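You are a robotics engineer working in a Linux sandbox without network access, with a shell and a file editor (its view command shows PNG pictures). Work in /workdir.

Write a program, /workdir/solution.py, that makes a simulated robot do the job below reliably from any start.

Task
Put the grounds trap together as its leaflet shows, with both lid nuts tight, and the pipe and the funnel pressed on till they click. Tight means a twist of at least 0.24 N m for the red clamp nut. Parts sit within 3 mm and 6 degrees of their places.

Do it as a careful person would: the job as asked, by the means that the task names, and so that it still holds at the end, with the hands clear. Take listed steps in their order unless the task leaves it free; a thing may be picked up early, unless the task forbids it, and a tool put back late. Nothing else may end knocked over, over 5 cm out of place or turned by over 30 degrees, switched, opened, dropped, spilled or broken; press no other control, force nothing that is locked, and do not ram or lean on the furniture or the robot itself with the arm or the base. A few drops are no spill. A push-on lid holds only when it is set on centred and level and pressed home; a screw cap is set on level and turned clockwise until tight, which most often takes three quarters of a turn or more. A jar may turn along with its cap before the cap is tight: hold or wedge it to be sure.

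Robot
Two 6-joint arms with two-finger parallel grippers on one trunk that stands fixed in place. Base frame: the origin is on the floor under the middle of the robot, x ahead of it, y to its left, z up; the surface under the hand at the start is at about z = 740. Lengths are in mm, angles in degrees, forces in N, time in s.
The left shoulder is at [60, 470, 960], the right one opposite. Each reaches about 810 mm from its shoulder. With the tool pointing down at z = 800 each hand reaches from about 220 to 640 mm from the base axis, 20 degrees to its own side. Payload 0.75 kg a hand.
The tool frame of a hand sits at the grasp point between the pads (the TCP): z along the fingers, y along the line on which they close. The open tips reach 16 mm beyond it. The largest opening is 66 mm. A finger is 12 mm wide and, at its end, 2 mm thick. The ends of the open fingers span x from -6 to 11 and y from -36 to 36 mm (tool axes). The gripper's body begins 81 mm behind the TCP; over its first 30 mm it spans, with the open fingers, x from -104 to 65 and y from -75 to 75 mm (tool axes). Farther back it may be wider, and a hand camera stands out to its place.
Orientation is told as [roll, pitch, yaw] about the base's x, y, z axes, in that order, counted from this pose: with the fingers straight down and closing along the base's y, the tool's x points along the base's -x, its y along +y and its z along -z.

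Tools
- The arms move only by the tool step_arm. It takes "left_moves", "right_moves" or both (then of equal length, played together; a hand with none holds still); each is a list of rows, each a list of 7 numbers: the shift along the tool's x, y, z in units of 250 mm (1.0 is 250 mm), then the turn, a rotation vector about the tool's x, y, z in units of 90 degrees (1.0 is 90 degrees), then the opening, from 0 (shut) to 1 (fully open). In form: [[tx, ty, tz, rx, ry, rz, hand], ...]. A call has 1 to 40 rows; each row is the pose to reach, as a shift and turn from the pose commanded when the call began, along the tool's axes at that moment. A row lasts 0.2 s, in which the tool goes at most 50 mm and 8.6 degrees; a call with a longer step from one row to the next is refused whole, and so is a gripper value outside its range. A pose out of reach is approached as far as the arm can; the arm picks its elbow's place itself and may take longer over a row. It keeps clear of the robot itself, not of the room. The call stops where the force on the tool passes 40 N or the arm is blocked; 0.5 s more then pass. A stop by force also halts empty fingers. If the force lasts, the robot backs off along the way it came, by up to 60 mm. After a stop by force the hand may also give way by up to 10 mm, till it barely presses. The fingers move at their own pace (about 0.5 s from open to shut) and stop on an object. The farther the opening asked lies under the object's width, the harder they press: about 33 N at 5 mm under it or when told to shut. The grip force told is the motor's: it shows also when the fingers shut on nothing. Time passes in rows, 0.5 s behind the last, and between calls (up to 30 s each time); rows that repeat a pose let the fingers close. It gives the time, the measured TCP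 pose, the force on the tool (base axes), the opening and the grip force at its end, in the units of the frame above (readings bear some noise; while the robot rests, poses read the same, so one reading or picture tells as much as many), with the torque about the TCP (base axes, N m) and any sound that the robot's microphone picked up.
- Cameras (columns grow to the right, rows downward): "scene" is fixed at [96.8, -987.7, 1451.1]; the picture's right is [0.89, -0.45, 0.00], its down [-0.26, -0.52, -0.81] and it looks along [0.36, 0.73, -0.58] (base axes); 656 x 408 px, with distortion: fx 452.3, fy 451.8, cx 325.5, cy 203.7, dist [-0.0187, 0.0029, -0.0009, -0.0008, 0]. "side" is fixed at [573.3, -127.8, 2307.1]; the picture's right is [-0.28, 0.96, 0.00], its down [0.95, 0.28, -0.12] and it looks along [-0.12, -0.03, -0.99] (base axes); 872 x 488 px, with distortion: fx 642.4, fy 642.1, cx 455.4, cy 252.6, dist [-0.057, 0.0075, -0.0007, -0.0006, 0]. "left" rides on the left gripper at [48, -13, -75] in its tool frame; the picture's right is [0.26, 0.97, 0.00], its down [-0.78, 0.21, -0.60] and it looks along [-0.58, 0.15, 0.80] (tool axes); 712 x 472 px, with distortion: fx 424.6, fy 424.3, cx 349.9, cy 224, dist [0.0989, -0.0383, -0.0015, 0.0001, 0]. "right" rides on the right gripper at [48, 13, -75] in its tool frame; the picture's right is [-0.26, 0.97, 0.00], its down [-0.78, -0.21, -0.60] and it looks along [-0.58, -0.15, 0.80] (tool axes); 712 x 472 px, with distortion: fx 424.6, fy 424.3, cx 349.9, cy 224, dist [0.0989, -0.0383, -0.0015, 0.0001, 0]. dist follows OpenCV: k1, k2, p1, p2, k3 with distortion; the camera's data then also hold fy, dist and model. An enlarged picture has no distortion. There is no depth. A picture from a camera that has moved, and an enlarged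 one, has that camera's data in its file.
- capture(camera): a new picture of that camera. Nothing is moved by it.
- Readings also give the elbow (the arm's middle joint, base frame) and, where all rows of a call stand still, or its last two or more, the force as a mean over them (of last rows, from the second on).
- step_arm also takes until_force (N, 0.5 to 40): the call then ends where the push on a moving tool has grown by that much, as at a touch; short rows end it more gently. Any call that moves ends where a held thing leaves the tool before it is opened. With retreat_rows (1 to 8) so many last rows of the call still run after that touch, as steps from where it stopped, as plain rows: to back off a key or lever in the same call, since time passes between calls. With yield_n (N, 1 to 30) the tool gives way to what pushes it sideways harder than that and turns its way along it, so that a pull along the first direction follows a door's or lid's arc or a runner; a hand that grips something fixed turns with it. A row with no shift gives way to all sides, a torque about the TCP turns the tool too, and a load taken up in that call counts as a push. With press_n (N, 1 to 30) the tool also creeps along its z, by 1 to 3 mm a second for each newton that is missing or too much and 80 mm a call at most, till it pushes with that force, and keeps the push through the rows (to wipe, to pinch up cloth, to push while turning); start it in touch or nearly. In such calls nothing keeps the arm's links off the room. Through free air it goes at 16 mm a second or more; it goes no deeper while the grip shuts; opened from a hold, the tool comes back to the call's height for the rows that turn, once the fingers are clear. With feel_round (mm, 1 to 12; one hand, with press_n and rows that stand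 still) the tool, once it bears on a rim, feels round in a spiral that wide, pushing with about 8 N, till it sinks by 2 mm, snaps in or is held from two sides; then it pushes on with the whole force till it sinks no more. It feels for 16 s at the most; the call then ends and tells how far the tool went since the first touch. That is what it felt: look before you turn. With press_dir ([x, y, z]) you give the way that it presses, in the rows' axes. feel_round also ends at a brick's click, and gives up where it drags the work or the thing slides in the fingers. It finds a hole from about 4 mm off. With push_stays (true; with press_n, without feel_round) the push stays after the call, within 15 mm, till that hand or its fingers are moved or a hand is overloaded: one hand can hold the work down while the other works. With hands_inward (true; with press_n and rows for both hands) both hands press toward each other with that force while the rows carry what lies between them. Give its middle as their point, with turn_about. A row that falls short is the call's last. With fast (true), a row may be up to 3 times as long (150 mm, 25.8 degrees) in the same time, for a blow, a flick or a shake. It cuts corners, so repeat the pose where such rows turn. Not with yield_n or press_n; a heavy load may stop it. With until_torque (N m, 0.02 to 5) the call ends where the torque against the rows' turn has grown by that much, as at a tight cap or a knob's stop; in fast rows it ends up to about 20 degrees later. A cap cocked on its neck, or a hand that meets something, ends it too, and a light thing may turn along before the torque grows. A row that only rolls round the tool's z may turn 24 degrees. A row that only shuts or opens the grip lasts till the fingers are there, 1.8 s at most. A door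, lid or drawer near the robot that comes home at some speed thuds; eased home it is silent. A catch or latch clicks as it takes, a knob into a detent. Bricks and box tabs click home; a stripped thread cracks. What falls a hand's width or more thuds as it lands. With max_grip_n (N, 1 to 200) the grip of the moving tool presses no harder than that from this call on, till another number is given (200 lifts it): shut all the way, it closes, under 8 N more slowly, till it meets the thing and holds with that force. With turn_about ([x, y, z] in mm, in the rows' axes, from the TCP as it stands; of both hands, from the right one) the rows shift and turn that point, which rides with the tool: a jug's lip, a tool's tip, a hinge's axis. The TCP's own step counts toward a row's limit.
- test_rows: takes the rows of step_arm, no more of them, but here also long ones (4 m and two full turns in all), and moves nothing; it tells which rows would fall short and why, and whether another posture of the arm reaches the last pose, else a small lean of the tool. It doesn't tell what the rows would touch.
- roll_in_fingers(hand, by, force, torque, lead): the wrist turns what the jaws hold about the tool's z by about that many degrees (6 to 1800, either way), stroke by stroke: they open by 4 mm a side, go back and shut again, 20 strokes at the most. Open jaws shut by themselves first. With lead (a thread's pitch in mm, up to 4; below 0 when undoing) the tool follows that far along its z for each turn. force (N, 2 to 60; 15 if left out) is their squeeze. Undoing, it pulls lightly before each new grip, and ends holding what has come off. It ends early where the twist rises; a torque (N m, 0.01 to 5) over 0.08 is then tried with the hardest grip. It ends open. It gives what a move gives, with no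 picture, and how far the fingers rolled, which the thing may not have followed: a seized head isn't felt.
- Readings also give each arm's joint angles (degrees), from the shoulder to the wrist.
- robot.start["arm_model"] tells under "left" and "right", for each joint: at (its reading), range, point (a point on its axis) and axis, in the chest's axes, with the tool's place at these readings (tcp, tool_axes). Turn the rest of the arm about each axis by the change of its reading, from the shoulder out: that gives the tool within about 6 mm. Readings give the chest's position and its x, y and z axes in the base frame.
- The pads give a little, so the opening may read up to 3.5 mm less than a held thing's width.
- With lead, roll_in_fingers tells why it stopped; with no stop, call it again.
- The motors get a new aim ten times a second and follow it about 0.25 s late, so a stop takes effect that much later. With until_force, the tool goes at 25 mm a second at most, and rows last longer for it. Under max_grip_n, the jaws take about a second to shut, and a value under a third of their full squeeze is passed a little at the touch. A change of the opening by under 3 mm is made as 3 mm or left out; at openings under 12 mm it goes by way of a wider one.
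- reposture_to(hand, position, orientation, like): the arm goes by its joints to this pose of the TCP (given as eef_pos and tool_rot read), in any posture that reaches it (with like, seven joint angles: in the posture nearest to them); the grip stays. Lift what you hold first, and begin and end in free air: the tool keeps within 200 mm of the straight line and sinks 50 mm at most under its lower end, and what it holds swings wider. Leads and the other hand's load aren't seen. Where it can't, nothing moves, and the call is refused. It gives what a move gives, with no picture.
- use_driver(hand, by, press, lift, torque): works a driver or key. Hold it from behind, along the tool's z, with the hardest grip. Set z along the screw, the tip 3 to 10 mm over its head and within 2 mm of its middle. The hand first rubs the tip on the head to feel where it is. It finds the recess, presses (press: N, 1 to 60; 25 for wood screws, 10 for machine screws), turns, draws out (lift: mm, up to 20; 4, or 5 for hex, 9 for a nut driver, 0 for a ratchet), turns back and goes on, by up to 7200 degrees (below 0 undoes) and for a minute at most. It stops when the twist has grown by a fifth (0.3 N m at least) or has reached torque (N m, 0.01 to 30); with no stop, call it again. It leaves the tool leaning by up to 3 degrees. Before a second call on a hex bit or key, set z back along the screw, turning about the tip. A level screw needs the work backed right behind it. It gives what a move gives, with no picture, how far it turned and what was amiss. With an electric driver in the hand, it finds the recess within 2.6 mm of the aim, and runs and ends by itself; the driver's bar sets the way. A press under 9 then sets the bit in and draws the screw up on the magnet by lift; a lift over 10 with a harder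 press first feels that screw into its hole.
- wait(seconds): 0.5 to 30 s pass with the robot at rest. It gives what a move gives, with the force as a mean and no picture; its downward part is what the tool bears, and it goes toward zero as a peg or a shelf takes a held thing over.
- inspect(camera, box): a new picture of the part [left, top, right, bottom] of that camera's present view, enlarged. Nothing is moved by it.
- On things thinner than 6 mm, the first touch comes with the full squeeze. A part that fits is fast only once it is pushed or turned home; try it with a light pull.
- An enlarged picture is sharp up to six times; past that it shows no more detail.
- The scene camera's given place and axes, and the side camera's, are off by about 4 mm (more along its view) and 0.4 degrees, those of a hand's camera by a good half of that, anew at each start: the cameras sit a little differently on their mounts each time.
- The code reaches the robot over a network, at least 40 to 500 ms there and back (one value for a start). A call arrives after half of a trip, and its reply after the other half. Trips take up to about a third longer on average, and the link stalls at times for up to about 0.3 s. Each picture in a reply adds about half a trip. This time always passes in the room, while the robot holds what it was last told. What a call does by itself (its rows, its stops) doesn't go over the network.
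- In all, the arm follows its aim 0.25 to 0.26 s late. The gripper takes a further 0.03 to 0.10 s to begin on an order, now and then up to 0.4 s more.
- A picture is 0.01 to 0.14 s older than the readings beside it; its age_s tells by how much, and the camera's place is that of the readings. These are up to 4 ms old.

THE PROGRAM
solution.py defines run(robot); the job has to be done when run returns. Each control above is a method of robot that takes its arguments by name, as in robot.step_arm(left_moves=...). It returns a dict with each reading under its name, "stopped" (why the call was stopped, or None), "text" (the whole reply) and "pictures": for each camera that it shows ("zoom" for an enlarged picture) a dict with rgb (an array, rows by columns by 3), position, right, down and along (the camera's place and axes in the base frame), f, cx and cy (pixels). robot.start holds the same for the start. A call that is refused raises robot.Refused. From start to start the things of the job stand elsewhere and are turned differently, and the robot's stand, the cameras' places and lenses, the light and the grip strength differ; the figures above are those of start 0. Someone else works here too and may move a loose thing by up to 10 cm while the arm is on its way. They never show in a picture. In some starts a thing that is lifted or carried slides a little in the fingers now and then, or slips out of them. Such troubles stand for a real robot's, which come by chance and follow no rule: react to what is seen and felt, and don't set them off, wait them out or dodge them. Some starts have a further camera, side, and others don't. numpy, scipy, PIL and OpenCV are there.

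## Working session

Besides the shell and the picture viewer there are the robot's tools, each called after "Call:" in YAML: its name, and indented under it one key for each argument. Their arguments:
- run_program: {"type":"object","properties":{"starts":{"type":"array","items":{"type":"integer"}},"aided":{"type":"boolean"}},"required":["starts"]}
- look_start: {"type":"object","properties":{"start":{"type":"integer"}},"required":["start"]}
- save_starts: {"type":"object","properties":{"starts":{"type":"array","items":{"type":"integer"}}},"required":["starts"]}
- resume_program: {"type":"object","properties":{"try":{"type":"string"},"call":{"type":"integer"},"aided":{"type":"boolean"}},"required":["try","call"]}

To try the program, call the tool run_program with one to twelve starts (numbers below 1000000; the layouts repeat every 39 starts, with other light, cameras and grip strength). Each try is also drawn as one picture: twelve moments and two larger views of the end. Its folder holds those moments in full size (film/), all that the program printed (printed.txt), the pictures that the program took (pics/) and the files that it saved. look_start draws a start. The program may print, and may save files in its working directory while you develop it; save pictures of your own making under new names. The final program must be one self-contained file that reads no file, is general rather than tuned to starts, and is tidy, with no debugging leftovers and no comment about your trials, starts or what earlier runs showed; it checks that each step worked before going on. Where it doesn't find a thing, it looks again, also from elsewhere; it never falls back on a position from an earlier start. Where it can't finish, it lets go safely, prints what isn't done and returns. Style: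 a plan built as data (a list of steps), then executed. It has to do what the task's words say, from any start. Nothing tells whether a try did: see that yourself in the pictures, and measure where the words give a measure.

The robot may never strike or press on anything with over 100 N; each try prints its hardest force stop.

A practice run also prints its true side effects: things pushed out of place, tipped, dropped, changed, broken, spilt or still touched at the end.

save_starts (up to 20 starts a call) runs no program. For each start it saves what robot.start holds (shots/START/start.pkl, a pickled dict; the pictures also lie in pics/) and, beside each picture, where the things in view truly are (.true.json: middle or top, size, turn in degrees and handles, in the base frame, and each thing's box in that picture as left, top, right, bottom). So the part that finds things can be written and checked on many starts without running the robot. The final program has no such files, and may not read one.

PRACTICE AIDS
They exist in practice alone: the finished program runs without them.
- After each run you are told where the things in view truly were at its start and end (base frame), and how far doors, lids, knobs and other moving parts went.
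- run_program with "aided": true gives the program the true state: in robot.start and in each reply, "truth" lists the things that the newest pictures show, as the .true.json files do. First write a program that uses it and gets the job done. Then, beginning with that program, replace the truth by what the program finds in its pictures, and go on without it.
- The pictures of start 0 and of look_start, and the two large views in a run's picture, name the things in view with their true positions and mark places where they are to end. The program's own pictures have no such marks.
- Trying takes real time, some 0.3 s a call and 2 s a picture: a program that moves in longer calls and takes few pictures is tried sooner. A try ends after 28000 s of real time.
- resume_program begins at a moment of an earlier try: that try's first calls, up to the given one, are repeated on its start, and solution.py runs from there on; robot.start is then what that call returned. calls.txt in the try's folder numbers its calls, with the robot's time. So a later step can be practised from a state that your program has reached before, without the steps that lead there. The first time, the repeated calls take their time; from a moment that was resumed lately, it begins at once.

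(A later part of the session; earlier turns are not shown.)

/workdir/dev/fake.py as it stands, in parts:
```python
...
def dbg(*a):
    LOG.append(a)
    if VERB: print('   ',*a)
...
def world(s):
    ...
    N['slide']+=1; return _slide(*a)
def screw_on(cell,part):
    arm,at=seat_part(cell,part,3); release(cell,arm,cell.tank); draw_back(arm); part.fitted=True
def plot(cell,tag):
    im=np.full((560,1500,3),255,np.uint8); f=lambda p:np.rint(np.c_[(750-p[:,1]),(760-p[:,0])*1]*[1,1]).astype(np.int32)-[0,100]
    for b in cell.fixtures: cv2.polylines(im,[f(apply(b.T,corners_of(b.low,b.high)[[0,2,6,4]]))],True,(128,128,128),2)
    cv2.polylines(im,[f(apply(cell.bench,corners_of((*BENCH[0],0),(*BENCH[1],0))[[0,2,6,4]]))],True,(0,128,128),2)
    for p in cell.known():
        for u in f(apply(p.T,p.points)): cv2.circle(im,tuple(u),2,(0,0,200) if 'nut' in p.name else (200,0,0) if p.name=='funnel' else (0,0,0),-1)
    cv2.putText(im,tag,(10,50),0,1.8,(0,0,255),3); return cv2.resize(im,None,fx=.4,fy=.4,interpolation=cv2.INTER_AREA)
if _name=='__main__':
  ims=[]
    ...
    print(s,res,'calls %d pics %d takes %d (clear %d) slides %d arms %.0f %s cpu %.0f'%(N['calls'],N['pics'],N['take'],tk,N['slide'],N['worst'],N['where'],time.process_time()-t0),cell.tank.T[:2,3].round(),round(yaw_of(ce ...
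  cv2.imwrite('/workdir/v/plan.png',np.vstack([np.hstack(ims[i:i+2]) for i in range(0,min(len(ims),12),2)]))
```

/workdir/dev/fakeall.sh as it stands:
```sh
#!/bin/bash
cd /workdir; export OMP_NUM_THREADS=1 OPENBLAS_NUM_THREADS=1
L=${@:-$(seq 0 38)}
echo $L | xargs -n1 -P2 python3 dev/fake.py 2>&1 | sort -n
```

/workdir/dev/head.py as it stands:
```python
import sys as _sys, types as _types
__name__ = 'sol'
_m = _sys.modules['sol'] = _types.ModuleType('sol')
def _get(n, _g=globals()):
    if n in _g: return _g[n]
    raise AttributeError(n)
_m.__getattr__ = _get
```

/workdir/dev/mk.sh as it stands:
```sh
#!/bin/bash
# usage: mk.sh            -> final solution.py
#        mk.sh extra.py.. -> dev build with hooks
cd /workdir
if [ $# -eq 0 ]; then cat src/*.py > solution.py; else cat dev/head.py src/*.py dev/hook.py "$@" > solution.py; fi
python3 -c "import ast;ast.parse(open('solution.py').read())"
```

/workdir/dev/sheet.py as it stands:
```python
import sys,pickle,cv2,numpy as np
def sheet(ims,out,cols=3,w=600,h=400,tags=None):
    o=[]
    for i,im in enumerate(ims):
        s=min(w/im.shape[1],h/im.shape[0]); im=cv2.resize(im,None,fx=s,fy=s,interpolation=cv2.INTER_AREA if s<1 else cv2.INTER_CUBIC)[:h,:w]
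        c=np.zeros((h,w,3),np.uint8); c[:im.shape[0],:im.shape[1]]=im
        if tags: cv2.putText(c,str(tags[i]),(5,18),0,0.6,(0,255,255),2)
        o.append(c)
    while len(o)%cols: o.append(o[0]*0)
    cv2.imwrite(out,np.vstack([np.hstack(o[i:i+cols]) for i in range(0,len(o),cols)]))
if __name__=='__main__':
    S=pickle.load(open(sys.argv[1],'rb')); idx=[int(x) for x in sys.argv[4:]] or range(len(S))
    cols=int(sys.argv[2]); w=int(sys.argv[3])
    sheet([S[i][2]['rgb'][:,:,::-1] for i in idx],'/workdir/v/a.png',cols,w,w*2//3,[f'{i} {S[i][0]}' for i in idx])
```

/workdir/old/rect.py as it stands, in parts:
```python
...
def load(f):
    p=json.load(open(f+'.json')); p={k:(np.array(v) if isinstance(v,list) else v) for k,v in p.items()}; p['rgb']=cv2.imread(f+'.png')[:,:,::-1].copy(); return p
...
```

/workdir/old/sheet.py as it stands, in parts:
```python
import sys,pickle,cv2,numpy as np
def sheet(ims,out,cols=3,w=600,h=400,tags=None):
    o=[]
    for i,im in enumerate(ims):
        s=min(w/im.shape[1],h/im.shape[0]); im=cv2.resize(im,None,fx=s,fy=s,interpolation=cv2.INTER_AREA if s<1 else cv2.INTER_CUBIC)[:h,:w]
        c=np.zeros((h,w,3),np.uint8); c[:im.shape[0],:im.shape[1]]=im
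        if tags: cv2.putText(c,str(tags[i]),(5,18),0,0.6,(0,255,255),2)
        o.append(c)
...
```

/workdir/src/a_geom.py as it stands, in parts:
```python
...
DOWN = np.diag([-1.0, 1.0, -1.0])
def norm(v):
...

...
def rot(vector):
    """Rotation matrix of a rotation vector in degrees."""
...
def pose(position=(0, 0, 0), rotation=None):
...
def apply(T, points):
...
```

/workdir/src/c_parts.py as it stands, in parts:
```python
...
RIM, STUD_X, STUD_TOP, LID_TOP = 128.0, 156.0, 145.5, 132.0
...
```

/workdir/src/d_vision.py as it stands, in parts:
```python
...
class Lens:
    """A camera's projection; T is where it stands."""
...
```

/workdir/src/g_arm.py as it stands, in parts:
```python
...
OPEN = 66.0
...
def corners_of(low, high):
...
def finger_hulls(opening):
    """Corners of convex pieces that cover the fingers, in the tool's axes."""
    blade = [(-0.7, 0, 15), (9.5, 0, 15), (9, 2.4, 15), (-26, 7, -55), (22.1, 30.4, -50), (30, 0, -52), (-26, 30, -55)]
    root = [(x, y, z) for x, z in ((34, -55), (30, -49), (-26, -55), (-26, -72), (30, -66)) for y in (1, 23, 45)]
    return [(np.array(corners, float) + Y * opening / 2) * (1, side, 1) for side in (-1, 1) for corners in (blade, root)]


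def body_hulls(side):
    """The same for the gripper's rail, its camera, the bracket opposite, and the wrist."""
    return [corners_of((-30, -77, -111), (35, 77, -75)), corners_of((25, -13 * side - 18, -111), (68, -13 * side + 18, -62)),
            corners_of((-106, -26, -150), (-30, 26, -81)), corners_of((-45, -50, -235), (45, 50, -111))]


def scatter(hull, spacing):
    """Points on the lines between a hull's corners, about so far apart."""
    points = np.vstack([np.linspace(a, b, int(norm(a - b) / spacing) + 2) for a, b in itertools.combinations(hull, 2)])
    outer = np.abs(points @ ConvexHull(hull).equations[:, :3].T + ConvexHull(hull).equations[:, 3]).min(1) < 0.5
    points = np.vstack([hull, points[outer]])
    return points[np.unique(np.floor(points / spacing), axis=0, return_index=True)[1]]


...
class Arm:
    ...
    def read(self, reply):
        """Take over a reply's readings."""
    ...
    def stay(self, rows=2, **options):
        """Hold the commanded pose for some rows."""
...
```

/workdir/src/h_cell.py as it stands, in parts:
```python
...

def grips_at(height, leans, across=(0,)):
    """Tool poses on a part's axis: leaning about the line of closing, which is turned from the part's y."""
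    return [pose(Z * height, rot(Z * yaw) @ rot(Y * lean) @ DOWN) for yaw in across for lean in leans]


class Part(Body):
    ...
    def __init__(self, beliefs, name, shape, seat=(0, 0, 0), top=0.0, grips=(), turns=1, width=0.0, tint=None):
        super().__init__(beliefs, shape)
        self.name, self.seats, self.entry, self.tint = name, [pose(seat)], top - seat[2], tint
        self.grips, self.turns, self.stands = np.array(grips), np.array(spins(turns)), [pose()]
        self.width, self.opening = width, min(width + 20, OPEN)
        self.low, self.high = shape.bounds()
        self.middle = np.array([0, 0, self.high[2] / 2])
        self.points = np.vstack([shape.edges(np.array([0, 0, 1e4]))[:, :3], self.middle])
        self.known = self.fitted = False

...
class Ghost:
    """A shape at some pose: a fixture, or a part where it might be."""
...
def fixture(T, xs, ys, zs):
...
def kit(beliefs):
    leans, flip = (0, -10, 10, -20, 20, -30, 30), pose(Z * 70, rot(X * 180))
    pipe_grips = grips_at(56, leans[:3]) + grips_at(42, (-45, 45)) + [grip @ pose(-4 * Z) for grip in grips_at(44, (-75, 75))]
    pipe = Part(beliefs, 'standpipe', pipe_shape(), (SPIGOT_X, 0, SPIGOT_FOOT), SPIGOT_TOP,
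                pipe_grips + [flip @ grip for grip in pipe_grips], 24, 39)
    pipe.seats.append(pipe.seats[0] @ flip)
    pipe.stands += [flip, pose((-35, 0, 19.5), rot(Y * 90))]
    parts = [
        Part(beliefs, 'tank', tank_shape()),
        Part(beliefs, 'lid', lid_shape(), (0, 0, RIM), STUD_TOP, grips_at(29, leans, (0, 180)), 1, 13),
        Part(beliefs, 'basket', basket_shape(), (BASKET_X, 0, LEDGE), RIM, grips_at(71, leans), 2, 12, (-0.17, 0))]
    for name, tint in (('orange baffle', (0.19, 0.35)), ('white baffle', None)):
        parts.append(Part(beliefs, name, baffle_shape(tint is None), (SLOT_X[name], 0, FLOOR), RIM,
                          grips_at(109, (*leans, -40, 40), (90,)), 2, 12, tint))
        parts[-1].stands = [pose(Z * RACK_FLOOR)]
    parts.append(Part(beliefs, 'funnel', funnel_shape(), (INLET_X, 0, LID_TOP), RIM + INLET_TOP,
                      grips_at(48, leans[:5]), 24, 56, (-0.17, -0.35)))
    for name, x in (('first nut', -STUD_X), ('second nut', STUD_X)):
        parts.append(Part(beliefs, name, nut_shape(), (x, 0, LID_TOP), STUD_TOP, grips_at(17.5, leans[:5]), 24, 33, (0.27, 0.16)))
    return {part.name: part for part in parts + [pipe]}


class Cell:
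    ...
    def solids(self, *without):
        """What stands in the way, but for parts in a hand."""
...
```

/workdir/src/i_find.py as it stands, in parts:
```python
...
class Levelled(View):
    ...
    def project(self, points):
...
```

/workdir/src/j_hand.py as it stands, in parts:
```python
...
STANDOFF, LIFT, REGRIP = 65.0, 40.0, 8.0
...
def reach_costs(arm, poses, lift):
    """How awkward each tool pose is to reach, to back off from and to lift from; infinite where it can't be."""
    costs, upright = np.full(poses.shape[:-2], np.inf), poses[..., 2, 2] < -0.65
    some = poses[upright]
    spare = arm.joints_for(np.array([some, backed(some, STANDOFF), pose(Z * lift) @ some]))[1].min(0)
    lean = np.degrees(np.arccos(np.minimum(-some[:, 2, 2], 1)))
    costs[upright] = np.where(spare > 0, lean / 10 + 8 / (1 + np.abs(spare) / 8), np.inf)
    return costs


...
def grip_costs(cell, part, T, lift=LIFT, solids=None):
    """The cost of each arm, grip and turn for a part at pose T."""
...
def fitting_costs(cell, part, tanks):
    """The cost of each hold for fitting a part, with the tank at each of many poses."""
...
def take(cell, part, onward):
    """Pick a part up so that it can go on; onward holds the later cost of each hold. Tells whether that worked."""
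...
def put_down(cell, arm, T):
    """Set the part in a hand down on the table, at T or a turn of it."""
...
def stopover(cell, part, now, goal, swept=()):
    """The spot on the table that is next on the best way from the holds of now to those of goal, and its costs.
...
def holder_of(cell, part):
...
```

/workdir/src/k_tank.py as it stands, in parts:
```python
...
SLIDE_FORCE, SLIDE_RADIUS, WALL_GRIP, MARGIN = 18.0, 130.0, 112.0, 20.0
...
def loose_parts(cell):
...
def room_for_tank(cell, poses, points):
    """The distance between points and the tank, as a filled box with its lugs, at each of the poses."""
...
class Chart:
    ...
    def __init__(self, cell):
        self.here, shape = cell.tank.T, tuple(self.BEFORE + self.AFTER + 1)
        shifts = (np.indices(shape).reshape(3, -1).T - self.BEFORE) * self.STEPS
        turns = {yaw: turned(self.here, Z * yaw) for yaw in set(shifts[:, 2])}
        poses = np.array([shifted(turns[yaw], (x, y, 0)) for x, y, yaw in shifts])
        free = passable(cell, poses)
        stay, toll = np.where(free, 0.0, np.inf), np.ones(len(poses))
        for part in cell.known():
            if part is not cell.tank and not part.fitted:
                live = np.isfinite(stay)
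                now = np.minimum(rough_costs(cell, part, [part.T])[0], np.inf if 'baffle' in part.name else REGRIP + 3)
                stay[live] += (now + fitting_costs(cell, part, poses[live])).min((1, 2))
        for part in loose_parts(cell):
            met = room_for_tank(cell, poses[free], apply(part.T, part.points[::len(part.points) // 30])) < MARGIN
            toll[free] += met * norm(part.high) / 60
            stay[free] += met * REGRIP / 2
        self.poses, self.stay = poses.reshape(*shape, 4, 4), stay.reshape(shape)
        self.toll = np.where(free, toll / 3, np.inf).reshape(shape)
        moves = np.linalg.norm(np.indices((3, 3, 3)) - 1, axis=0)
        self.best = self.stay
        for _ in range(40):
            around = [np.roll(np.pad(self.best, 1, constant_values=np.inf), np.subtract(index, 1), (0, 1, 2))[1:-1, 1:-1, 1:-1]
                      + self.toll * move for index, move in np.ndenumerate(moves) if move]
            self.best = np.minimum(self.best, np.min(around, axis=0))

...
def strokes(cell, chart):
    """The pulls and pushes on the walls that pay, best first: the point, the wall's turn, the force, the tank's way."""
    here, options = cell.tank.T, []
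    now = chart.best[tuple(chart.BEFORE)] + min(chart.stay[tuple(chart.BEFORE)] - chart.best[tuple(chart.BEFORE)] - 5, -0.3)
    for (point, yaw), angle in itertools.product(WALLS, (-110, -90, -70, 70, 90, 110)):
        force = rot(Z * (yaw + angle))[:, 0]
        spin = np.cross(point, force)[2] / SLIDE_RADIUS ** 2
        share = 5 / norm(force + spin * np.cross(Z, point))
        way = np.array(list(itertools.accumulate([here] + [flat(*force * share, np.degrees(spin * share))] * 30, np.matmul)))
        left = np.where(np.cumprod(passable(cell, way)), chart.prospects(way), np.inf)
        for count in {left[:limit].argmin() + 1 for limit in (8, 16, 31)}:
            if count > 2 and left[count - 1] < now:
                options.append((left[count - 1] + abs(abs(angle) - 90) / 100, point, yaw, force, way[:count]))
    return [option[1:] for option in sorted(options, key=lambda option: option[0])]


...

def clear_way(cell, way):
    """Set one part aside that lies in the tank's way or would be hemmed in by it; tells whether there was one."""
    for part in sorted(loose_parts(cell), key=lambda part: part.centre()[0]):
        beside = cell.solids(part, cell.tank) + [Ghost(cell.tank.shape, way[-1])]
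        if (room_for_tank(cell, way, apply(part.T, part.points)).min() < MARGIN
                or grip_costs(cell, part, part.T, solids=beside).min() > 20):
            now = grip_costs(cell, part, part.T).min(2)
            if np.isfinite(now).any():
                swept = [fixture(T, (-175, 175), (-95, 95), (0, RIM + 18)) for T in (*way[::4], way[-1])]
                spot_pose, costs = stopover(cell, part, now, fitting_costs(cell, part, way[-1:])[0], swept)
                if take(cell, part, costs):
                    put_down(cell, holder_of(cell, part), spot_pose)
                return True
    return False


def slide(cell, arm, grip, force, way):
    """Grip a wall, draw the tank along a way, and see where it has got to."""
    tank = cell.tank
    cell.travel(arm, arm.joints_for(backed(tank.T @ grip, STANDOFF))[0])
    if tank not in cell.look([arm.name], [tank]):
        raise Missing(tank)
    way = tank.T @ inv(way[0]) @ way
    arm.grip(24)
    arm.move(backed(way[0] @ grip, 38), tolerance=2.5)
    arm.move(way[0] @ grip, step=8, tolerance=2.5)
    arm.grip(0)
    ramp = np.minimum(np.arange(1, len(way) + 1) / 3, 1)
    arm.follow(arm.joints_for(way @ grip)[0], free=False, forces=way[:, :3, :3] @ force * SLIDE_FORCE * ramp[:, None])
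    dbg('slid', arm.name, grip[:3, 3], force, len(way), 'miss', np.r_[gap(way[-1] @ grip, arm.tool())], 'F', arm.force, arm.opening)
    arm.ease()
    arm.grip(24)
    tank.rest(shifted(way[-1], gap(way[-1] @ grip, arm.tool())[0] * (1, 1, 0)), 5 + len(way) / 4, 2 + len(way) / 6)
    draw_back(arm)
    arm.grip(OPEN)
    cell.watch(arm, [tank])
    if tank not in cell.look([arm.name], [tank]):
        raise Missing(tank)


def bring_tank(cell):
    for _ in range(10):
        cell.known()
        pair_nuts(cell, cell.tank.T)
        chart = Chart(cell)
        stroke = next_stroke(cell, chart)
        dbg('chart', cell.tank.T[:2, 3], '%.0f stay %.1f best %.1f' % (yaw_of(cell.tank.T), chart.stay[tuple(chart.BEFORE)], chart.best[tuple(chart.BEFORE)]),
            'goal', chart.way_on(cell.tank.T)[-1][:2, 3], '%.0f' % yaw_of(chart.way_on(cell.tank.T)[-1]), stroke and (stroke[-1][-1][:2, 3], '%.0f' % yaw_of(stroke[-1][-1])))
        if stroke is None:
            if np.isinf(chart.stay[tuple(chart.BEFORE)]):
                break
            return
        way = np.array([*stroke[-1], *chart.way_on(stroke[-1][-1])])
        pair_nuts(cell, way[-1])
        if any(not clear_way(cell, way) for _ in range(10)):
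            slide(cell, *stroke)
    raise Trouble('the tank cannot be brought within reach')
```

```bash
cd /workdir; cat runs/023*/dbg.txt runs/023*/printed.txt; cat > /tmp/t.py <<'E'
exec(open('/workdir/dev/lib.py').read())
ims=[]
for f in sorted(glob.glob('/workdir/runs/023*/hand*.pkl')):
    rgb,ff,m,d,T,tool,op=pickle.load(open(f,'rb')); L=Lens(dict(rgb=rgb,f=ff[0],fy=ff[1],cx=m[0],cy=m[1],dist=d),T)
    im=(255*(rgb[:,:,::-1]/255.)**0.6).astype(np.uint8).copy()
    for h,c in zip(finger_hulls(op)+body_hulls(1),[(0,255,0)]*4+[(0,0,255),(255,0,0),(0,255,255),(255,0,255)]):
        cv2.polylines(im,[cv2.convexHull(np.rint(L.project(apply(tool,h))).astype(np.int32))],True,c,1)
    ims.append(im[:,100:612])
while len(ims)%4: ims.append(ims[0]*0)
cv2.imwrite('/workdir/v/a.png',np.vstack([np.hstack(ims[i:i+4]) for i in range(0,len(ims),4)]))
E
python3 /tmp/t.py
```

```text
[6]   try tank [456.  84.] 84 match 0.66 seen 2683
[6]   try tank [462. 114.] -97 match 0.40 seen 2822
[6]   try tank [468. 150.] -90 match 0.00 seen 3204
[6]   try tank [444. 114.] 95 match 0.66 seen 2684
[6]   try tank [460.6  86.1] 83 match 0.65 seen 2684
[6]   try tank [460.6  86.1] -97 match 0.40 seen 2820
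[9] look 0.4s tank 0.68(2691) d3.2/0.6
[12] look 0.3s tank 0.61(2447) d2.7/0.1
[15] look 0.3s tank 0.59(2357) d0.9/0.0
[20] look 0.4s tank 0.67(2303) d2.2/0.2
[23] look 0.4s tank 0.62(2834) d0.9/0.1
[26] look 0.3s tank 0.63(3061) d0.8/0.1
[51] END t=182 pics 14 cpu 11
```

View /workdir/v/a.png

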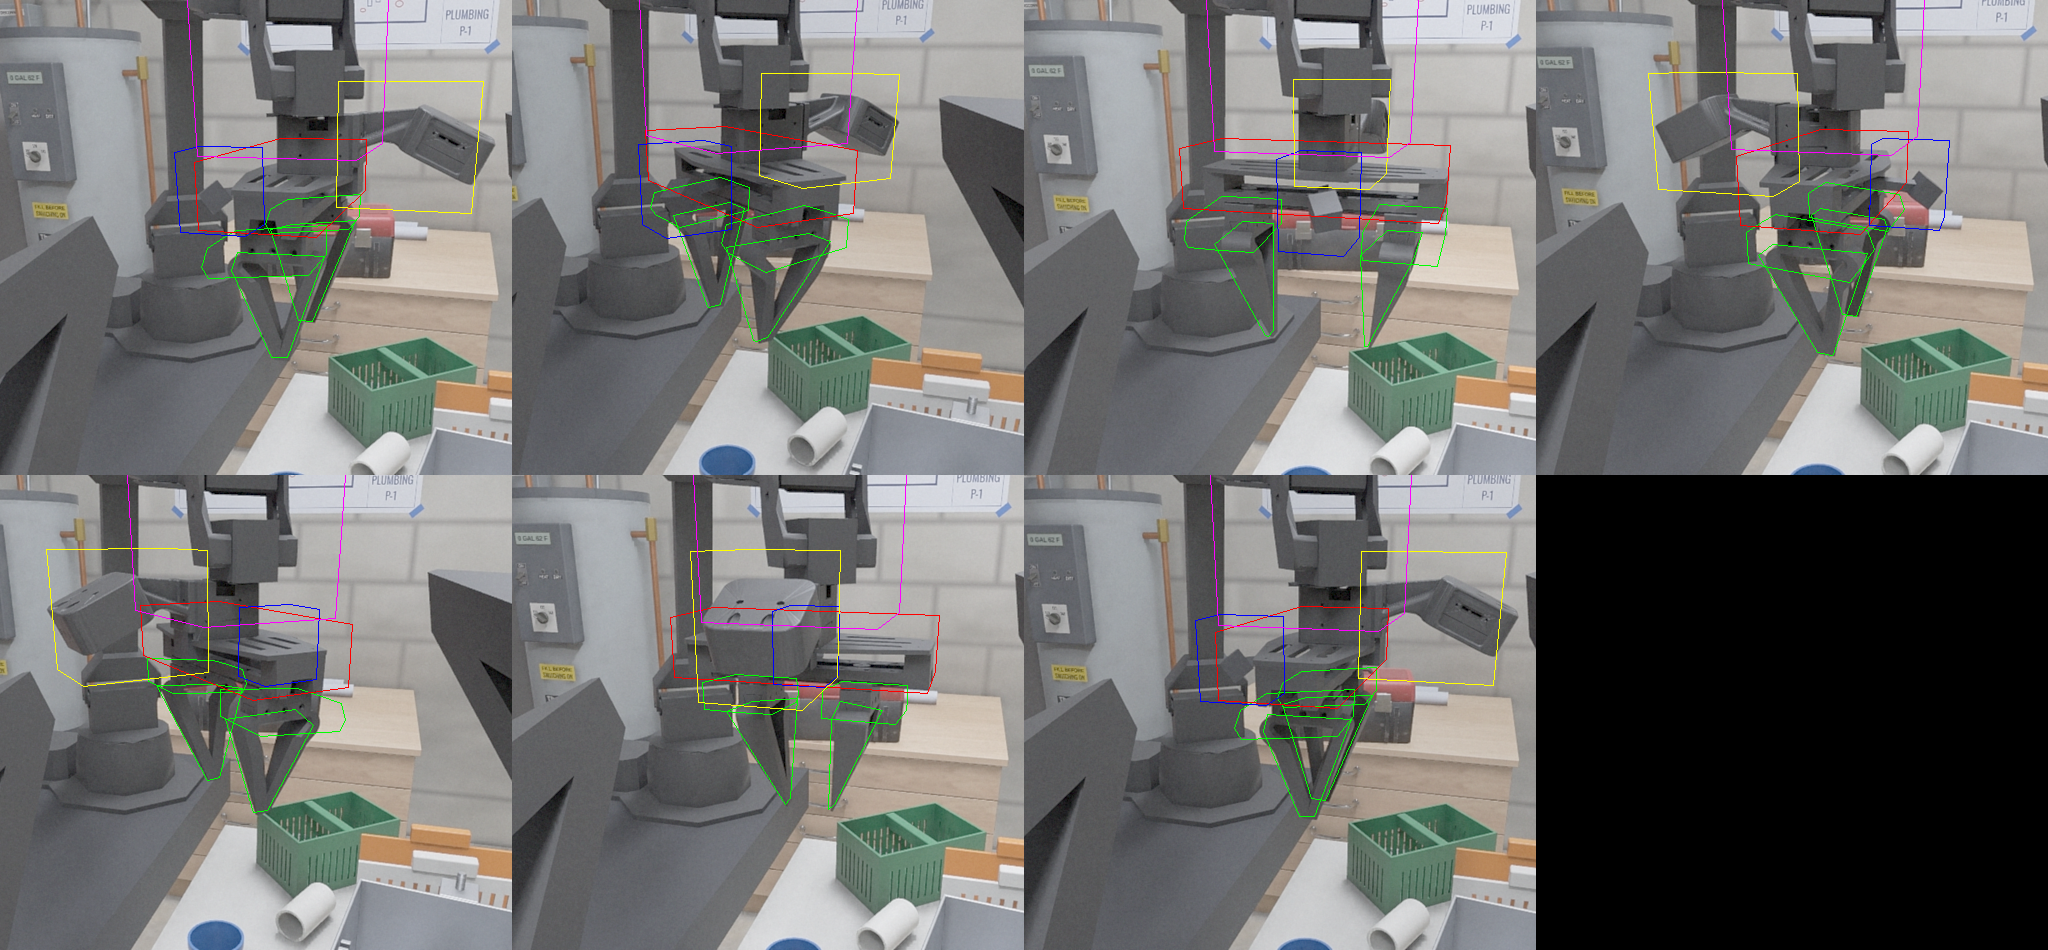

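```bash
cd /workdir; cat > /tmp/t.py <<'E'
exec(open('/workdir/dev/lib.py').read())
def finger_hulls(opening):
    blade = [(-0.7, 0, 15), (9.5, 0, 15), (9, 2.4, 15), (-26, 7, -55), (22.1, 30.4, -50), (30, 0, -52), (-26, 30, -55)]
    root = [(x, y, z) for x in (-26, 29) for y, z in ((0, -52), (30, -52), (38, -62), (38, -82), (0, -82))]
    return [(np.array(corners, float) + Y * opening / 2) * (1, side, 1) for side in (-1, 1) for corners in (blade, root)]
def body_hulls(side):
    bracket = [(x, y, z) for y in (-24, 24) for x, z in ((-20, -143), (-68, -147), (-108, -124), (-93, -96), (-20, -120))]
    return [corners_of((-20, -73, -105), (20, 73, -80)), corners_of((38, -13 * side - 13, -96), (66, -13 * side + 13, -68)),
            np.array(bracket, float), corners_of((-26, -30, -235), (26, 30, -105))]
ims=[]
for f in sorted(glob.glob('/workdir/runs/023*/hand*.pkl'))[:6]:
    rgb,ff,m,d,T,tool,op=pickle.load(open(f,'rb')); L=Lens(dict(rgb=rgb,f=ff[0],fy=ff[1],cx=m[0],cy=m[1],dist=d),T)
    im=cv2.resize((255*(rgb[:,:,::-1]/255.)**0.7).astype(np.uint8),None,fx=1.6,fy=1.6,interpolation=cv2.INTER_CUBIC)
    for h,c in zip(finger_hulls(op)+body_hulls(1),[(0,255,0)]*4+[(0,0,255),(255,0,0),(0,255,255),(255,0,255)]):
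        cv2.polylines(im,[cv2.convexHull(np.rint(L.project(apply(tool,h))*1.6).astype(np.int32))],True,c,1)
    ims.append(im[:600,330:980])
cv2.imwrite('/workdir/v/a.png',np.vstack([np.hstack(ims[i:i+3]) for i in range(0,len(ims),3)]))
E
python3 /tmp/t.py
```

```text
(no output)
```

View /workdir/v/a.png

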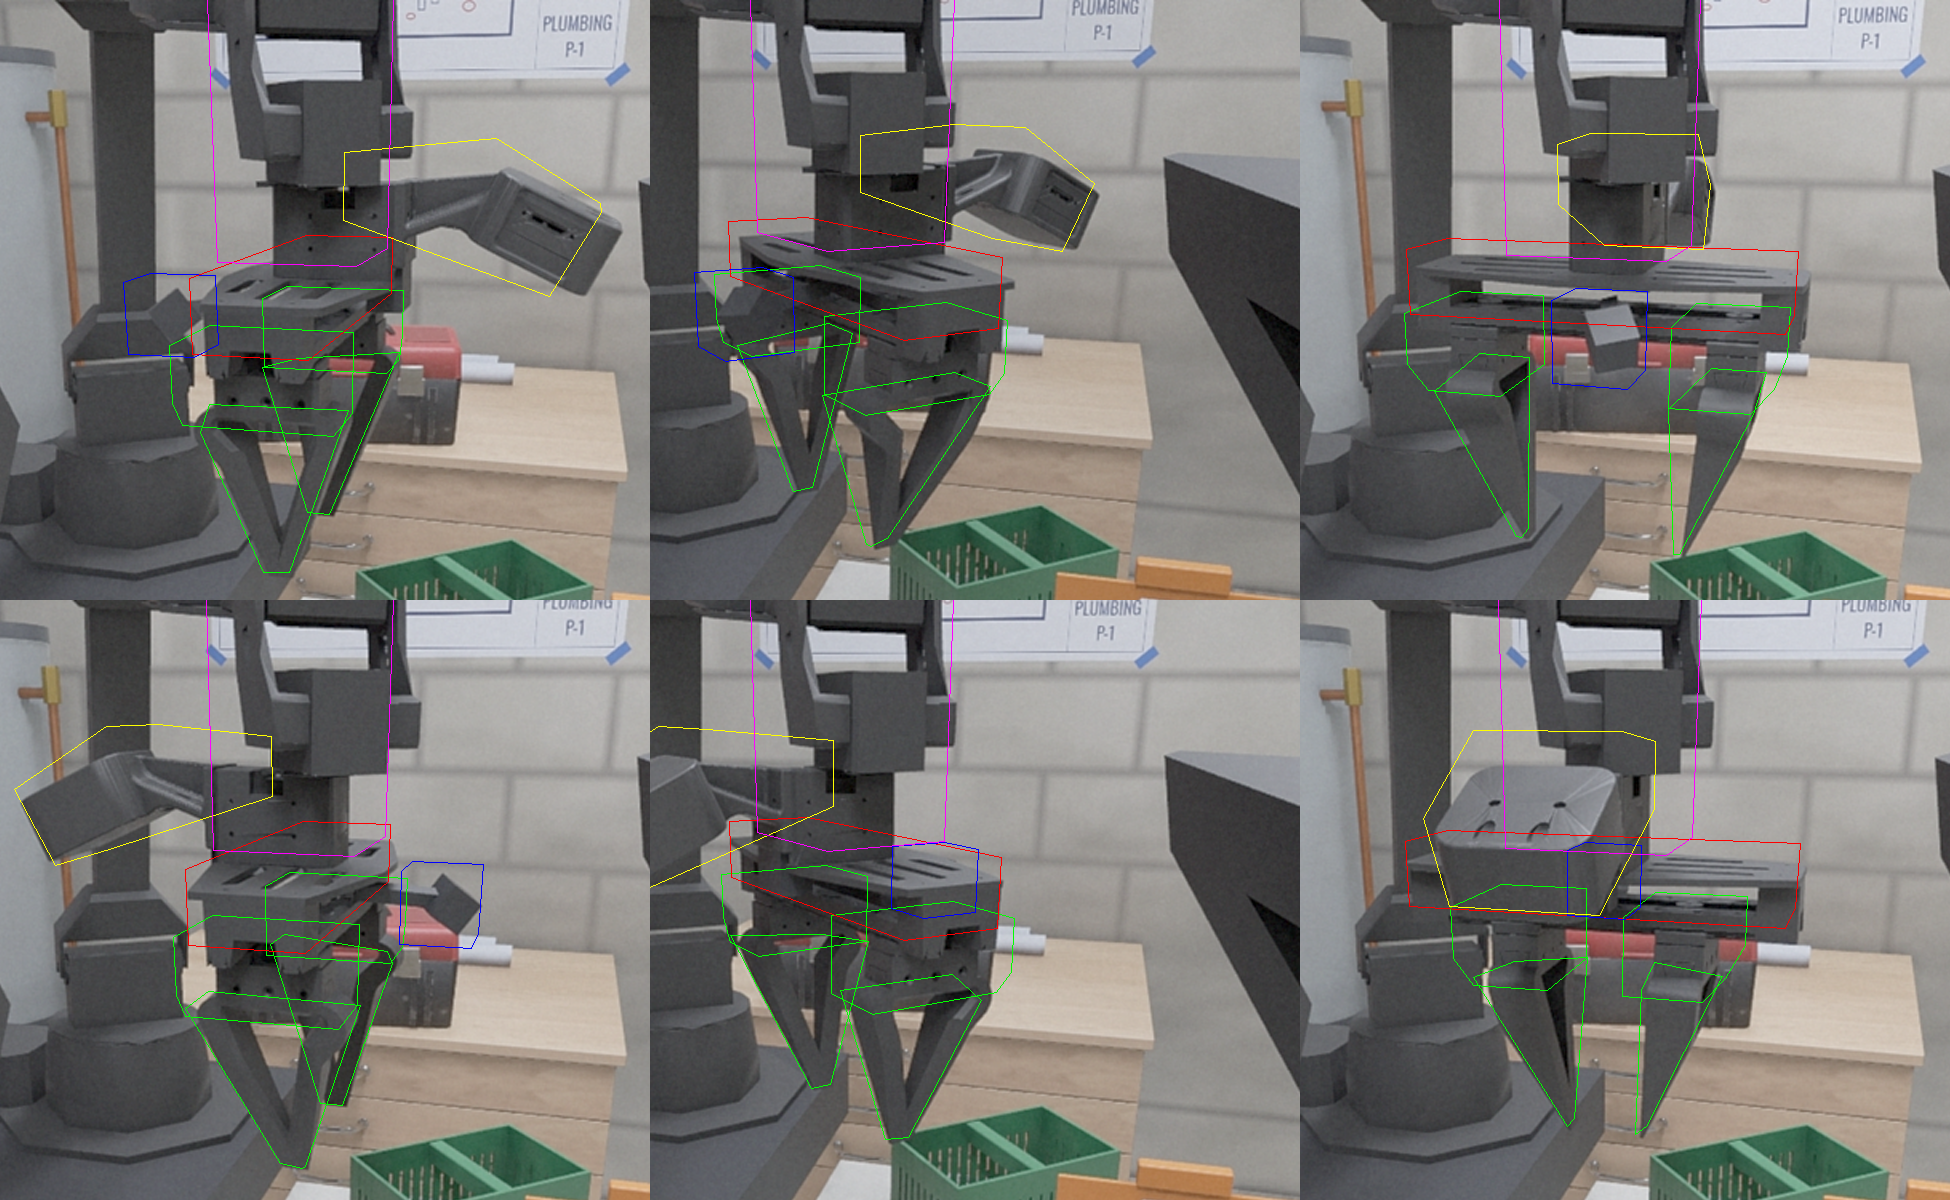

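```bash
cd /workdir; python3 - <<'E'
s=open('src/g_arm.py').read()
s=s.replace("root = [(x, y, z) for x, z in ((34, -55), (30, -49), (-26, -55), (-26, -72), (30, -66)) for y in (1, 23, 45)]",
 "root = [(x, y, z) for x, z in ((33, -55), (29, -49), (-26, -55), (-20, -78), (26, -72)) for y in (1, 34)]")
a=s.index("    return [corners_of((-30, -77"); b=s.index("def scatter")
s=s[:a]+'''    bracket = [(x, y, z) for x, z in ((-20, -135), (-70, -140), (-110, -119), (-96, -94), (-20, -113)) for y in (-23, 23)]
    return [corners_of((-21, -75, -102), (21, 75, -76)), corners_of((25, -13 * side - 12, -96), (65, -13 * side + 12, -68)),
            np.array(bracket, float), corners_of((-34, -34, -235), (34, 34, -102))]


'''+s[b:]
open('src/g_arm.py','w').write(s)
s=open('src/h_cell.py').read()
s=s.replace('''def grips_at(height, leans, across=(0,)):
    """Tool poses on a part's axis: leaning about the line of closing, which is turned from the part's y."""
    return [pose(Z * height, rot(Z * yaw) @ rot(Y * lean) @ DOWN) for yaw in across for lean in leans]''',
'''def grips_at(height, leans, across=(0,), back=0):
    """Tool poses so far back from a point on a part's axis, leaning about the line of closing, which is turned from y."""
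    return [pose(Z * height, rot(Z * yaw) @ rot(Y * lean) @ DOWN) @ pose(-Z * back) for yaw in across for lean in leans]''')
s=s.replace("grips_at(42, (-45, 45)) + [grip @ pose(-4 * Z) for grip in grips_at(44, (-75, 75))]","grips_at(42, (-45, 45)) + grips_at(44, (-65, 65, -85, 85), back=6)")
s=s.replace("grips_at(17.5, leans[:5]), 24, 33","grips_at(10, (0, -12, 12, -25, 25, -38, 38), back=7.5), 24, 33")
s=s.replace("self.width, self.opening = width, min(width + 20, OPEN)","self.width, self.opening = width, min(width + 16, OPEN)")
open('src/h_cell.py','w').write(s)
E
cat > /tmp/t.py <<'E'
import sys; sys.argv=['x']
exec(open('/workdir/dev/fake.py').read().split("if _name==")[0])
for s in range(39):
    CELL=cell=world(s); out=[]
    for n in ['standpipe','funnel','first nut','second nut','lid']:
        p=cell.parts[n]; c=grip_costs(cell,p,p.T).min(2)
        if n=='standpipe':
            out.append('pipe45 %4.0f %4.0f  75 %4.0f %4.0f'%(*c[:,[3,4,12,13]].min(1),*c[:,[5,6,7,8,14,15,16,17]].min(1)))
        else: out.append('%s %3.0f %3.0f'%(n[:3],*c.min(1)))
    print('%2d'%s,' | '.join(out).replace('inf','  -'))
E
python3 /tmp/t.py
```

```text
 0 pipe45    -    -  75    3    - | fun   4   2 | fir   -   3 | sec   3   4 | lid   -   1
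 1 pipe45    -    -  75    2    4 | fun   -   2 | fir   3   8 | sec  10   2 | lid   -   1
 2 pipe45    -    -  75    3    4 | fun   1   - | fir   4   3 | sec   9  26 | lid   -   1
 3 pipe45    9    -  75    2    - | fun   2   5 | fir   3   3 | sec   6   2 | lid   -   1
 4 pipe45    -    -  75    -    - | fun   3   - | fir   7   8 | sec  15  16 | lid   -   1
 5 pipe45    9    8  75    -    5 | fun   -   1 | fir   -   4 | sec   4   5 | lid   -   1
 6 pipe45    -    -  75    5    - | fun   4   2 | fir   -   2 | sec   3   3 | lid   -   1
 7 pipe45    6    -  75    2    - | fun   1   - | fir   6   2 | sec   -   5 | lid   -   1
 8 pipe45    9    -  75    4   13 | fun   1   - | fir   3   2 | sec   2   - | lid   -   2
 9 pipe45   23    -  75    7    - | fun   1   - | fir   3   7 | sec   9   5 | lid   -   1
10 pipe45    -    -  75    3    - | fun   2   - | fir   4   4 | sec   3   2 | lid   -   1
11 pipe45    6    -  75    4    - | fun   2   - | fir   3   7 | sec   2   - | lid   -   2
12 pipe45    -    -  75    3    9 | fun   1   - | fir  10  10 | sec   3   4 | lid   -   1
13 pipe45    -    -  75    5    7 | fun   1   - | fir   5   3 | sec   -   2 | lid   -   1
14 pipe45    8    -  75    3    - | fun   1   7 | fir   3  10 | sec   6   7 | lid   -   1
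15 pipe45    7    -  75    3    - | fun   2   - | fir   4   4 | sec   4   4 | lid   -   1
16 pipe45    -   12  75    3    3 | fun   1   4 | fir   5   5 | sec   8   2 | lid   -   -
17 pipe45    8    -  75    5    - | fun   1   - | fir  10   3 | sec  10   9 | lid   -   1
18 pipe45   12    -  75    2    - | fun   3   3 | fir   8   7 | sec   8   3 | lid   -   1
19 pipe45    -    -  75    5    3 | fun   1   - | fir   2   4 | sec   -   2 | lid   -   1
20 pipe45    -    -  75    3    - | fun   1   - | fir   2   - | sec   2   4 | lid   -   2
21 pipe45    -    -  75    4    - | fun   2   3 | fir   2   - | sec   6   - | lid   -   1
22 pipe45    -    -  75    4    4 | fun   1   - | fir  10   2 | sec   6   5 | lid   -   1
23 pipe45   13    -  75    2    - | fun   1   - | fir   4   5 | sec   -   8 | lid   -   1
24 pipe45    -    -  75    6   15 | fun   3   2 | fir   2   5 | sec   -   2 | lid   -   1
25 pipe45    -    -  75    2    - | fun   3   - | fir   5   9 | sec   3   - | lid   -   1
26 pipe45    7    -  75    5    - | fun   -   1 | fir   2   9 | sec   -   3 | lid   -   1
27 pipe45    6    -  75    2    - | fun   2   - | fir   3   3 | sec   2   5 | lid   -   1
28 pipe45    -    -  75    4    - | fun   1   - | fir   5   - | sec   4   4 | lid   -   1
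29 pipe45   11    -  75    2    - | fun   2   2 | fir   3   - | sec   4   2 | lid   -   1
30 pipe45    6    -  75    2    - | fun   1   6 | fir   -   3 | sec   6   2 | lid   -   1
31 pipe45    -    -  75    3    7 | fun   1   - | fir   4   4 | sec   3   2 | lid   -   1
32 pipe45    7    -  75    3    - | fun   2   - | fir   4   - | sec   7  11 | lid   -   1
33 pipe45    -    -  75    -    4 | fun   1   - | fir   5   3 | sec   -   4 | lid   -   1
34 pipe45    -    -  75    6    - | fun   4   - | fir   5   - | sec  15   9 | lid   -   1
35 pipe45    -    -  75    5    - | fun   1   - | fir   -   4 | sec   4   2 | lid   -   1
36 pipe45    -    -  75    2   24 | fun   3   4 | fir   -   2 | sec   4   2 | lid   -   1
37 pipe45    9    -  75    2    - | fun   1   6 | fir   5   6 | sec   -   2 | lid   -   1
38 pipe45    -    -  75    5    - | fun   5   1 | fir   3   3 | sec  22   3 | lid   -   1
```

```bash
cd /workdir; python3 - <<'E'
s=open('src/j_hand.py').read()
s=s.replace("poses[..., 2, 2] < -0.65","poses[..., 2, 2] < -0.38")
open('src/j_hand.py','w').write(s)
s=open('src/k_tank.py').read()
a=s.index("def clear_way"); b=s.index("def slide")
s=s[:a]+'''def clear_way(cell, way):
    """Move one part that lies in the tank's way, or couldn't be fitted from where it is; tells whether there was one."""
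    swept, blocked = [fixture(T, (-172, 172), (-85, 85), (0, RIM + 18)) for T in (*way[::4], way[-1])], None
    for part in sorted(loose_parts(cell), key=lambda part: -norm(part.high)):
        goal = fitting_costs(cell, part, way[-1:])[0]
        later = grip_costs(cell, part, part.T, solids=cell.solids(part, cell.tank) + [Ghost(cell.tank.shape, way[-1])]).min(2)
        met = room_for_tank(cell, way, apply(part.T, part.points)).min() < MARGIN
        if met or (later + goal).min() > 25:
            try:
                spot_pose, costs = stopover(cell, part, grip_costs(cell, part, part.T).min(2), goal, swept)
            except Trouble as trouble:
                dbg('cannot clear', part.name, met)
                blocked = trouble if met else blocked
                continue
            if take(cell, part, costs):
                put_down(cell, holder_of(cell, part), spot_pose)
            return True
    if blocked:
        raise blocked
    return False


'''+s[b:]
s=s.replace("""np.inf if 'baffle' in part.name else REGRIP + 3)""","""np.inf if 'baffle' in part.name else REGRIP + norm(part.high) / 8)""")
s=s.replace("""    now = chart.best[tuple(chart.BEFORE)] + min(chart.stay[tuple(chart.BEFORE)] - chart.best[tuple(chart.BEFORE)] - 5, -0.3)
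""","""    now = min(chart.stay[tuple(chart.BEFORE)] - 4, chart.best[tuple(chart.BEFORE)] - 0.3)
""")
s=s.replace("for _ in range(10)):\n            slide","for _ in range(14)):\n            slide")
open('src/k_tank.py','w').write(s)
s=open('dev/fake.py').read()
s=s.replace("cv2.imwrite('/workdir/v/plan.png',np.vstack([np.hstack(ims[i:i+2]) for i in range(0,min(len(ims),12),2)]))","cv2.imwrite(f'/workdir/v/plan{s}.png',ims[-1])")
s=s.replace("im=np.full((560,1500,3),255,np.uint8); f=lambda p:np.rint(np.c_[(750-p[:,1]),(760-p[:,0])*1]*[1,1]).astype(np.int32)-[0,100]","im=np.full((640,1500,3),255,np.uint8); f=lambda p:np.rint(np.c_[(800-p[:,1]),(760-p[:,0])]).astype(np.int32)")
s=s.replace("tuple(u),2,","tuple(u),3,").replace("fx=.4,fy=.4","fx=.3,fy=.3")
s=s.replace("    cv2.putText(im,tag","    for T in WAY[::3]+WAY[-1:]: cv2.polylines(im,[f(apply(T,corners_of((-140,-85,0),(140,85,0))[[0,2,6,4]]))],True,(0,180,0),2)\n    cv2.putText(im,tag")
s=s.replace("def screw_on","WAY=[]\n_clear=clear_way\ndef clear_way(cell,way):\n    WAY[:]=list(way); return _clear(cell,way)\ndef screw_on")
open('dev/fake.py','w').write(s)
E
cat > dev/plans.py <<'E'
import sys,cv2,numpy as np
ims=[cv2.imread(f'/workdir/v/plan{s}.png') for s in sys.argv[1:]]
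while len(ims)%4: ims.append(ims[0]*0)
cv2.imwrite('/workdir/v/a.png',np.vstack([np.hstack(ims[i:i+4]) for i in range(0,len(ims),4)]))
E
(dev/fakeall.sh > /tmp/fake.txt &) ; sleep 575; cat /tmp/fake.txt
```

```text
(no output)
```

```bash
cd /workdir; dev/mk.sh /dev/null; while pgrep -f dev/fake.py >/dev/null; do sleep 5; done; cat /tmp/fake.txt
```

```text
0 ok calls 240 pics 62 takes 12 (clear 4) slides 5 arms 20 take cpu 46 [324.  55.] -91 maxcost 19
1 ok calls 222 pics 58 takes 12 (clear 4) slides 3 arms 19 take cpu 42 [298.  -7.] -82 maxcost 20
2 ok calls 197 pics 55 takes 11 (clear 3) slides 2 arms 26 park cpu 37 [320.  61.] 84 maxcost 18
3 ok calls 228 pics 60 takes 12 (clear 4) slides 4 arms 26 line_up cpu 54 [315.  31.] -92 maxcost 17
4 FAIL bring the tank within reach: no clear way for the left arm calls 35 pics 3 takes 2 (clear -1) slides 1 arms 79 slide cpu 18 [361.  67.] -123 maxcost 21
5 FAIL bring the tank within reach: no place to set the second nut down calls 50 pics 4 takes 4 (clear -1) slides 0 arms 99  cpu 13 [ 517. -166.] -81 maxcost 15
6 ok calls 196 pics 55 takes 11 (clear 3) slides 2 arms 20 watch cpu 41 [339.  -1.] -83 maxcost 21
7 ok calls 221 pics 58 takes 12 (clear 4) slides 3 arms 16 take cpu 47 [338.  13.] -84 maxcost 15
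8 FAIL bring the tank within reach: no place to set the lid down calls 23 pics 2 takes 2 (clear -1) slides 0 arms 99  cpu 13 [607. 292.] 174 maxcost 5
9 ok calls 189 pics 53 takes 11 (clear 3) slides 1 arms 18 slide cpu 41 [355.  84.] 58 maxcost 17
10 FAIL bring the tank within reach: no place to set the lid down calls 60 pics 6 takes 4 (clear -1) slides 1 arms 87 slide cpu 40 [412. 166.] -104 maxcost 8
11 FAIL bring the tank within reach: no place to set the lid down calls 24 pics 2 takes 2 (clear -1) slides 0 arms 99  cpu 12 [520. 240.] -81 maxcost 7
12 ok calls 183 pics 53 takes 11 (clear 3) slides 1 arms 17 approach cpu 44 [366.  64.] -110 maxcost 17
13 FAIL bring the tank within reach: the tank cannot be brought within reach calls 49 pics 5 takes 3 (clear -1) slides 1 arms 99  cpu 17 [ 327. -123.] -93 maxcost 17
14 FAIL bring the tank within reach: the tank cannot be brought within reach calls 70 pics 9 takes 3 (clear -1) slides 3 arms 99  cpu 31 [360. 107.] 126 maxcost 12
15 ok calls 187 pics 53 takes 11 (clear 3) slides 1 arms 16 watch cpu 39 [292.  80.] 99 maxcost 20
16 FAIL put the lid on: no place to set the lid down calls 91 pics 27 takes 5 (clear 0) slides 0 arms 36 line_up cpu 16 [478. 276.] 36 maxcost 20
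17 ok calls 196 pics 54 takes 12 (clear 4) slides 1 arms 17 put_down cpu 38 [296. -48.] -96 maxcost 19
18 FAIL bring the tank within reach: no place to set the funnel down calls 39 pics 3 takes 3 (clear -1) slides 0 arms 75 take cpu 14 [ 459. -102.] -92 maxcost 13
19 ok calls 222 pics 59 takes 11 (clear 3) slides 4 arms 18 park cpu 58 [330.  85.] -84 maxcost 17
20 ok calls 224 pics 57 takes 13 (clear 5) slides 2 arms 19 watch cpu 47 [368. 116.] -118 maxcost 25
21 ok calls 209 pics 56 takes 12 (clear 4) slides 2 arms 32 watch cpu 58 [365. 130.] -127 maxcost 17
22 FAIL bring the tank within reach: the tank cannot be brought within reach calls 92 pics 11 takes 5 (clear -1) slides 3 arms 91 put_down cpu 37 [304. -27.] -82 maxcost 8
23 FAIL put the lid on: no place to set the lid down calls 120 pics 32 takes 6 (clear 2) slides 2 arms 21 watch cpu 34 [399. 131.] -132 maxcost 21
24 ok calls 207 pics 57 takes 11 (clear 3) slides 3 arms 16 take cpu 44 [325.  -9.] -85 maxcost 21
25 ok calls 176 pics 52 takes 10 (clear 2) slides 1 arms 18 take cpu 37 [343. 145.] -110 maxcost 15
26 FAIL bring the tank within reach: no place to set the second nut down calls 36 pics 3 takes 3 (clear -1) slides 0 arms 99  cpu 12 [ 501. -148.] -83 maxcost 5
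27 FAIL put the lid on: no clear way for the right arm calls 148 pics 36 takes 8 (clear 3) slides 3 arms 43 line_up cpu 39 [305.   6.] -95 maxcost 18
28 ok calls 190 pics 54 takes 10 (clear 2) slides 2 arms 16 take cpu 43 [356.  56.] -122 maxcost 16
29 ok calls 201 pics 55 takes 11 (clear 3) slides 2 arms 22 watch cpu 45 [371.  83.] 20 maxcost 16
30 ok calls 194 pics 55 takes 11 (clear 3) slides 2 arms 17 watch cpu 38 [327.  30.] -88 maxcost 18
31 FAIL bring the tank within reach: the tank cannot be brought within reach calls 108 pics 12 takes 6 (clear -1) slides 3 arms 60 slide cpu 42 [360.  32.] -47 maxcost 16
32 ok calls 177 pics 53 takes 9 (clear 1) slides 2 arms 16 take cpu 45 [360.  99.] -122 maxcost 17
33 ok calls 211 pics 56 takes 12 (clear 4) slides 2 arms 35 take cpu 45 [293. -42.] -93 maxcost 18
34 FAIL bring the tank within reach: no place to set the second nut down calls 37 pics 3 takes 3 (clear -1) slides 0 arms 99  cpu 13 [404. 119.] -89 maxcost 9
35 ok calls 181 pics 54 takes 10 (clear 2) slides 2 arms 18 take cpu 45 [360.  51.] -127 maxcost 19
36 ok calls 231 pics 59 takes 13 (clear 5) slides 3 arms 23 park cpu 53 [326.  49.] -92 maxcost 16
37 ok calls 201 pics 55 takes 11 (clear 3) slides 2 arms 16 take cpu 47 [298.   8.] -90 maxcost 17
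38 ok calls 267 pics 65 takes 15 (clear 7) slides 5 arms 39 line_up cpu 71 [293.   9.] 86 maxcost 15
```

```bash
cd /workdir; python3 dev/plans.py 4 5 8 10 11 13 14 16 18 22 23 26 27 31 34 0
```

```text
(no output)
```

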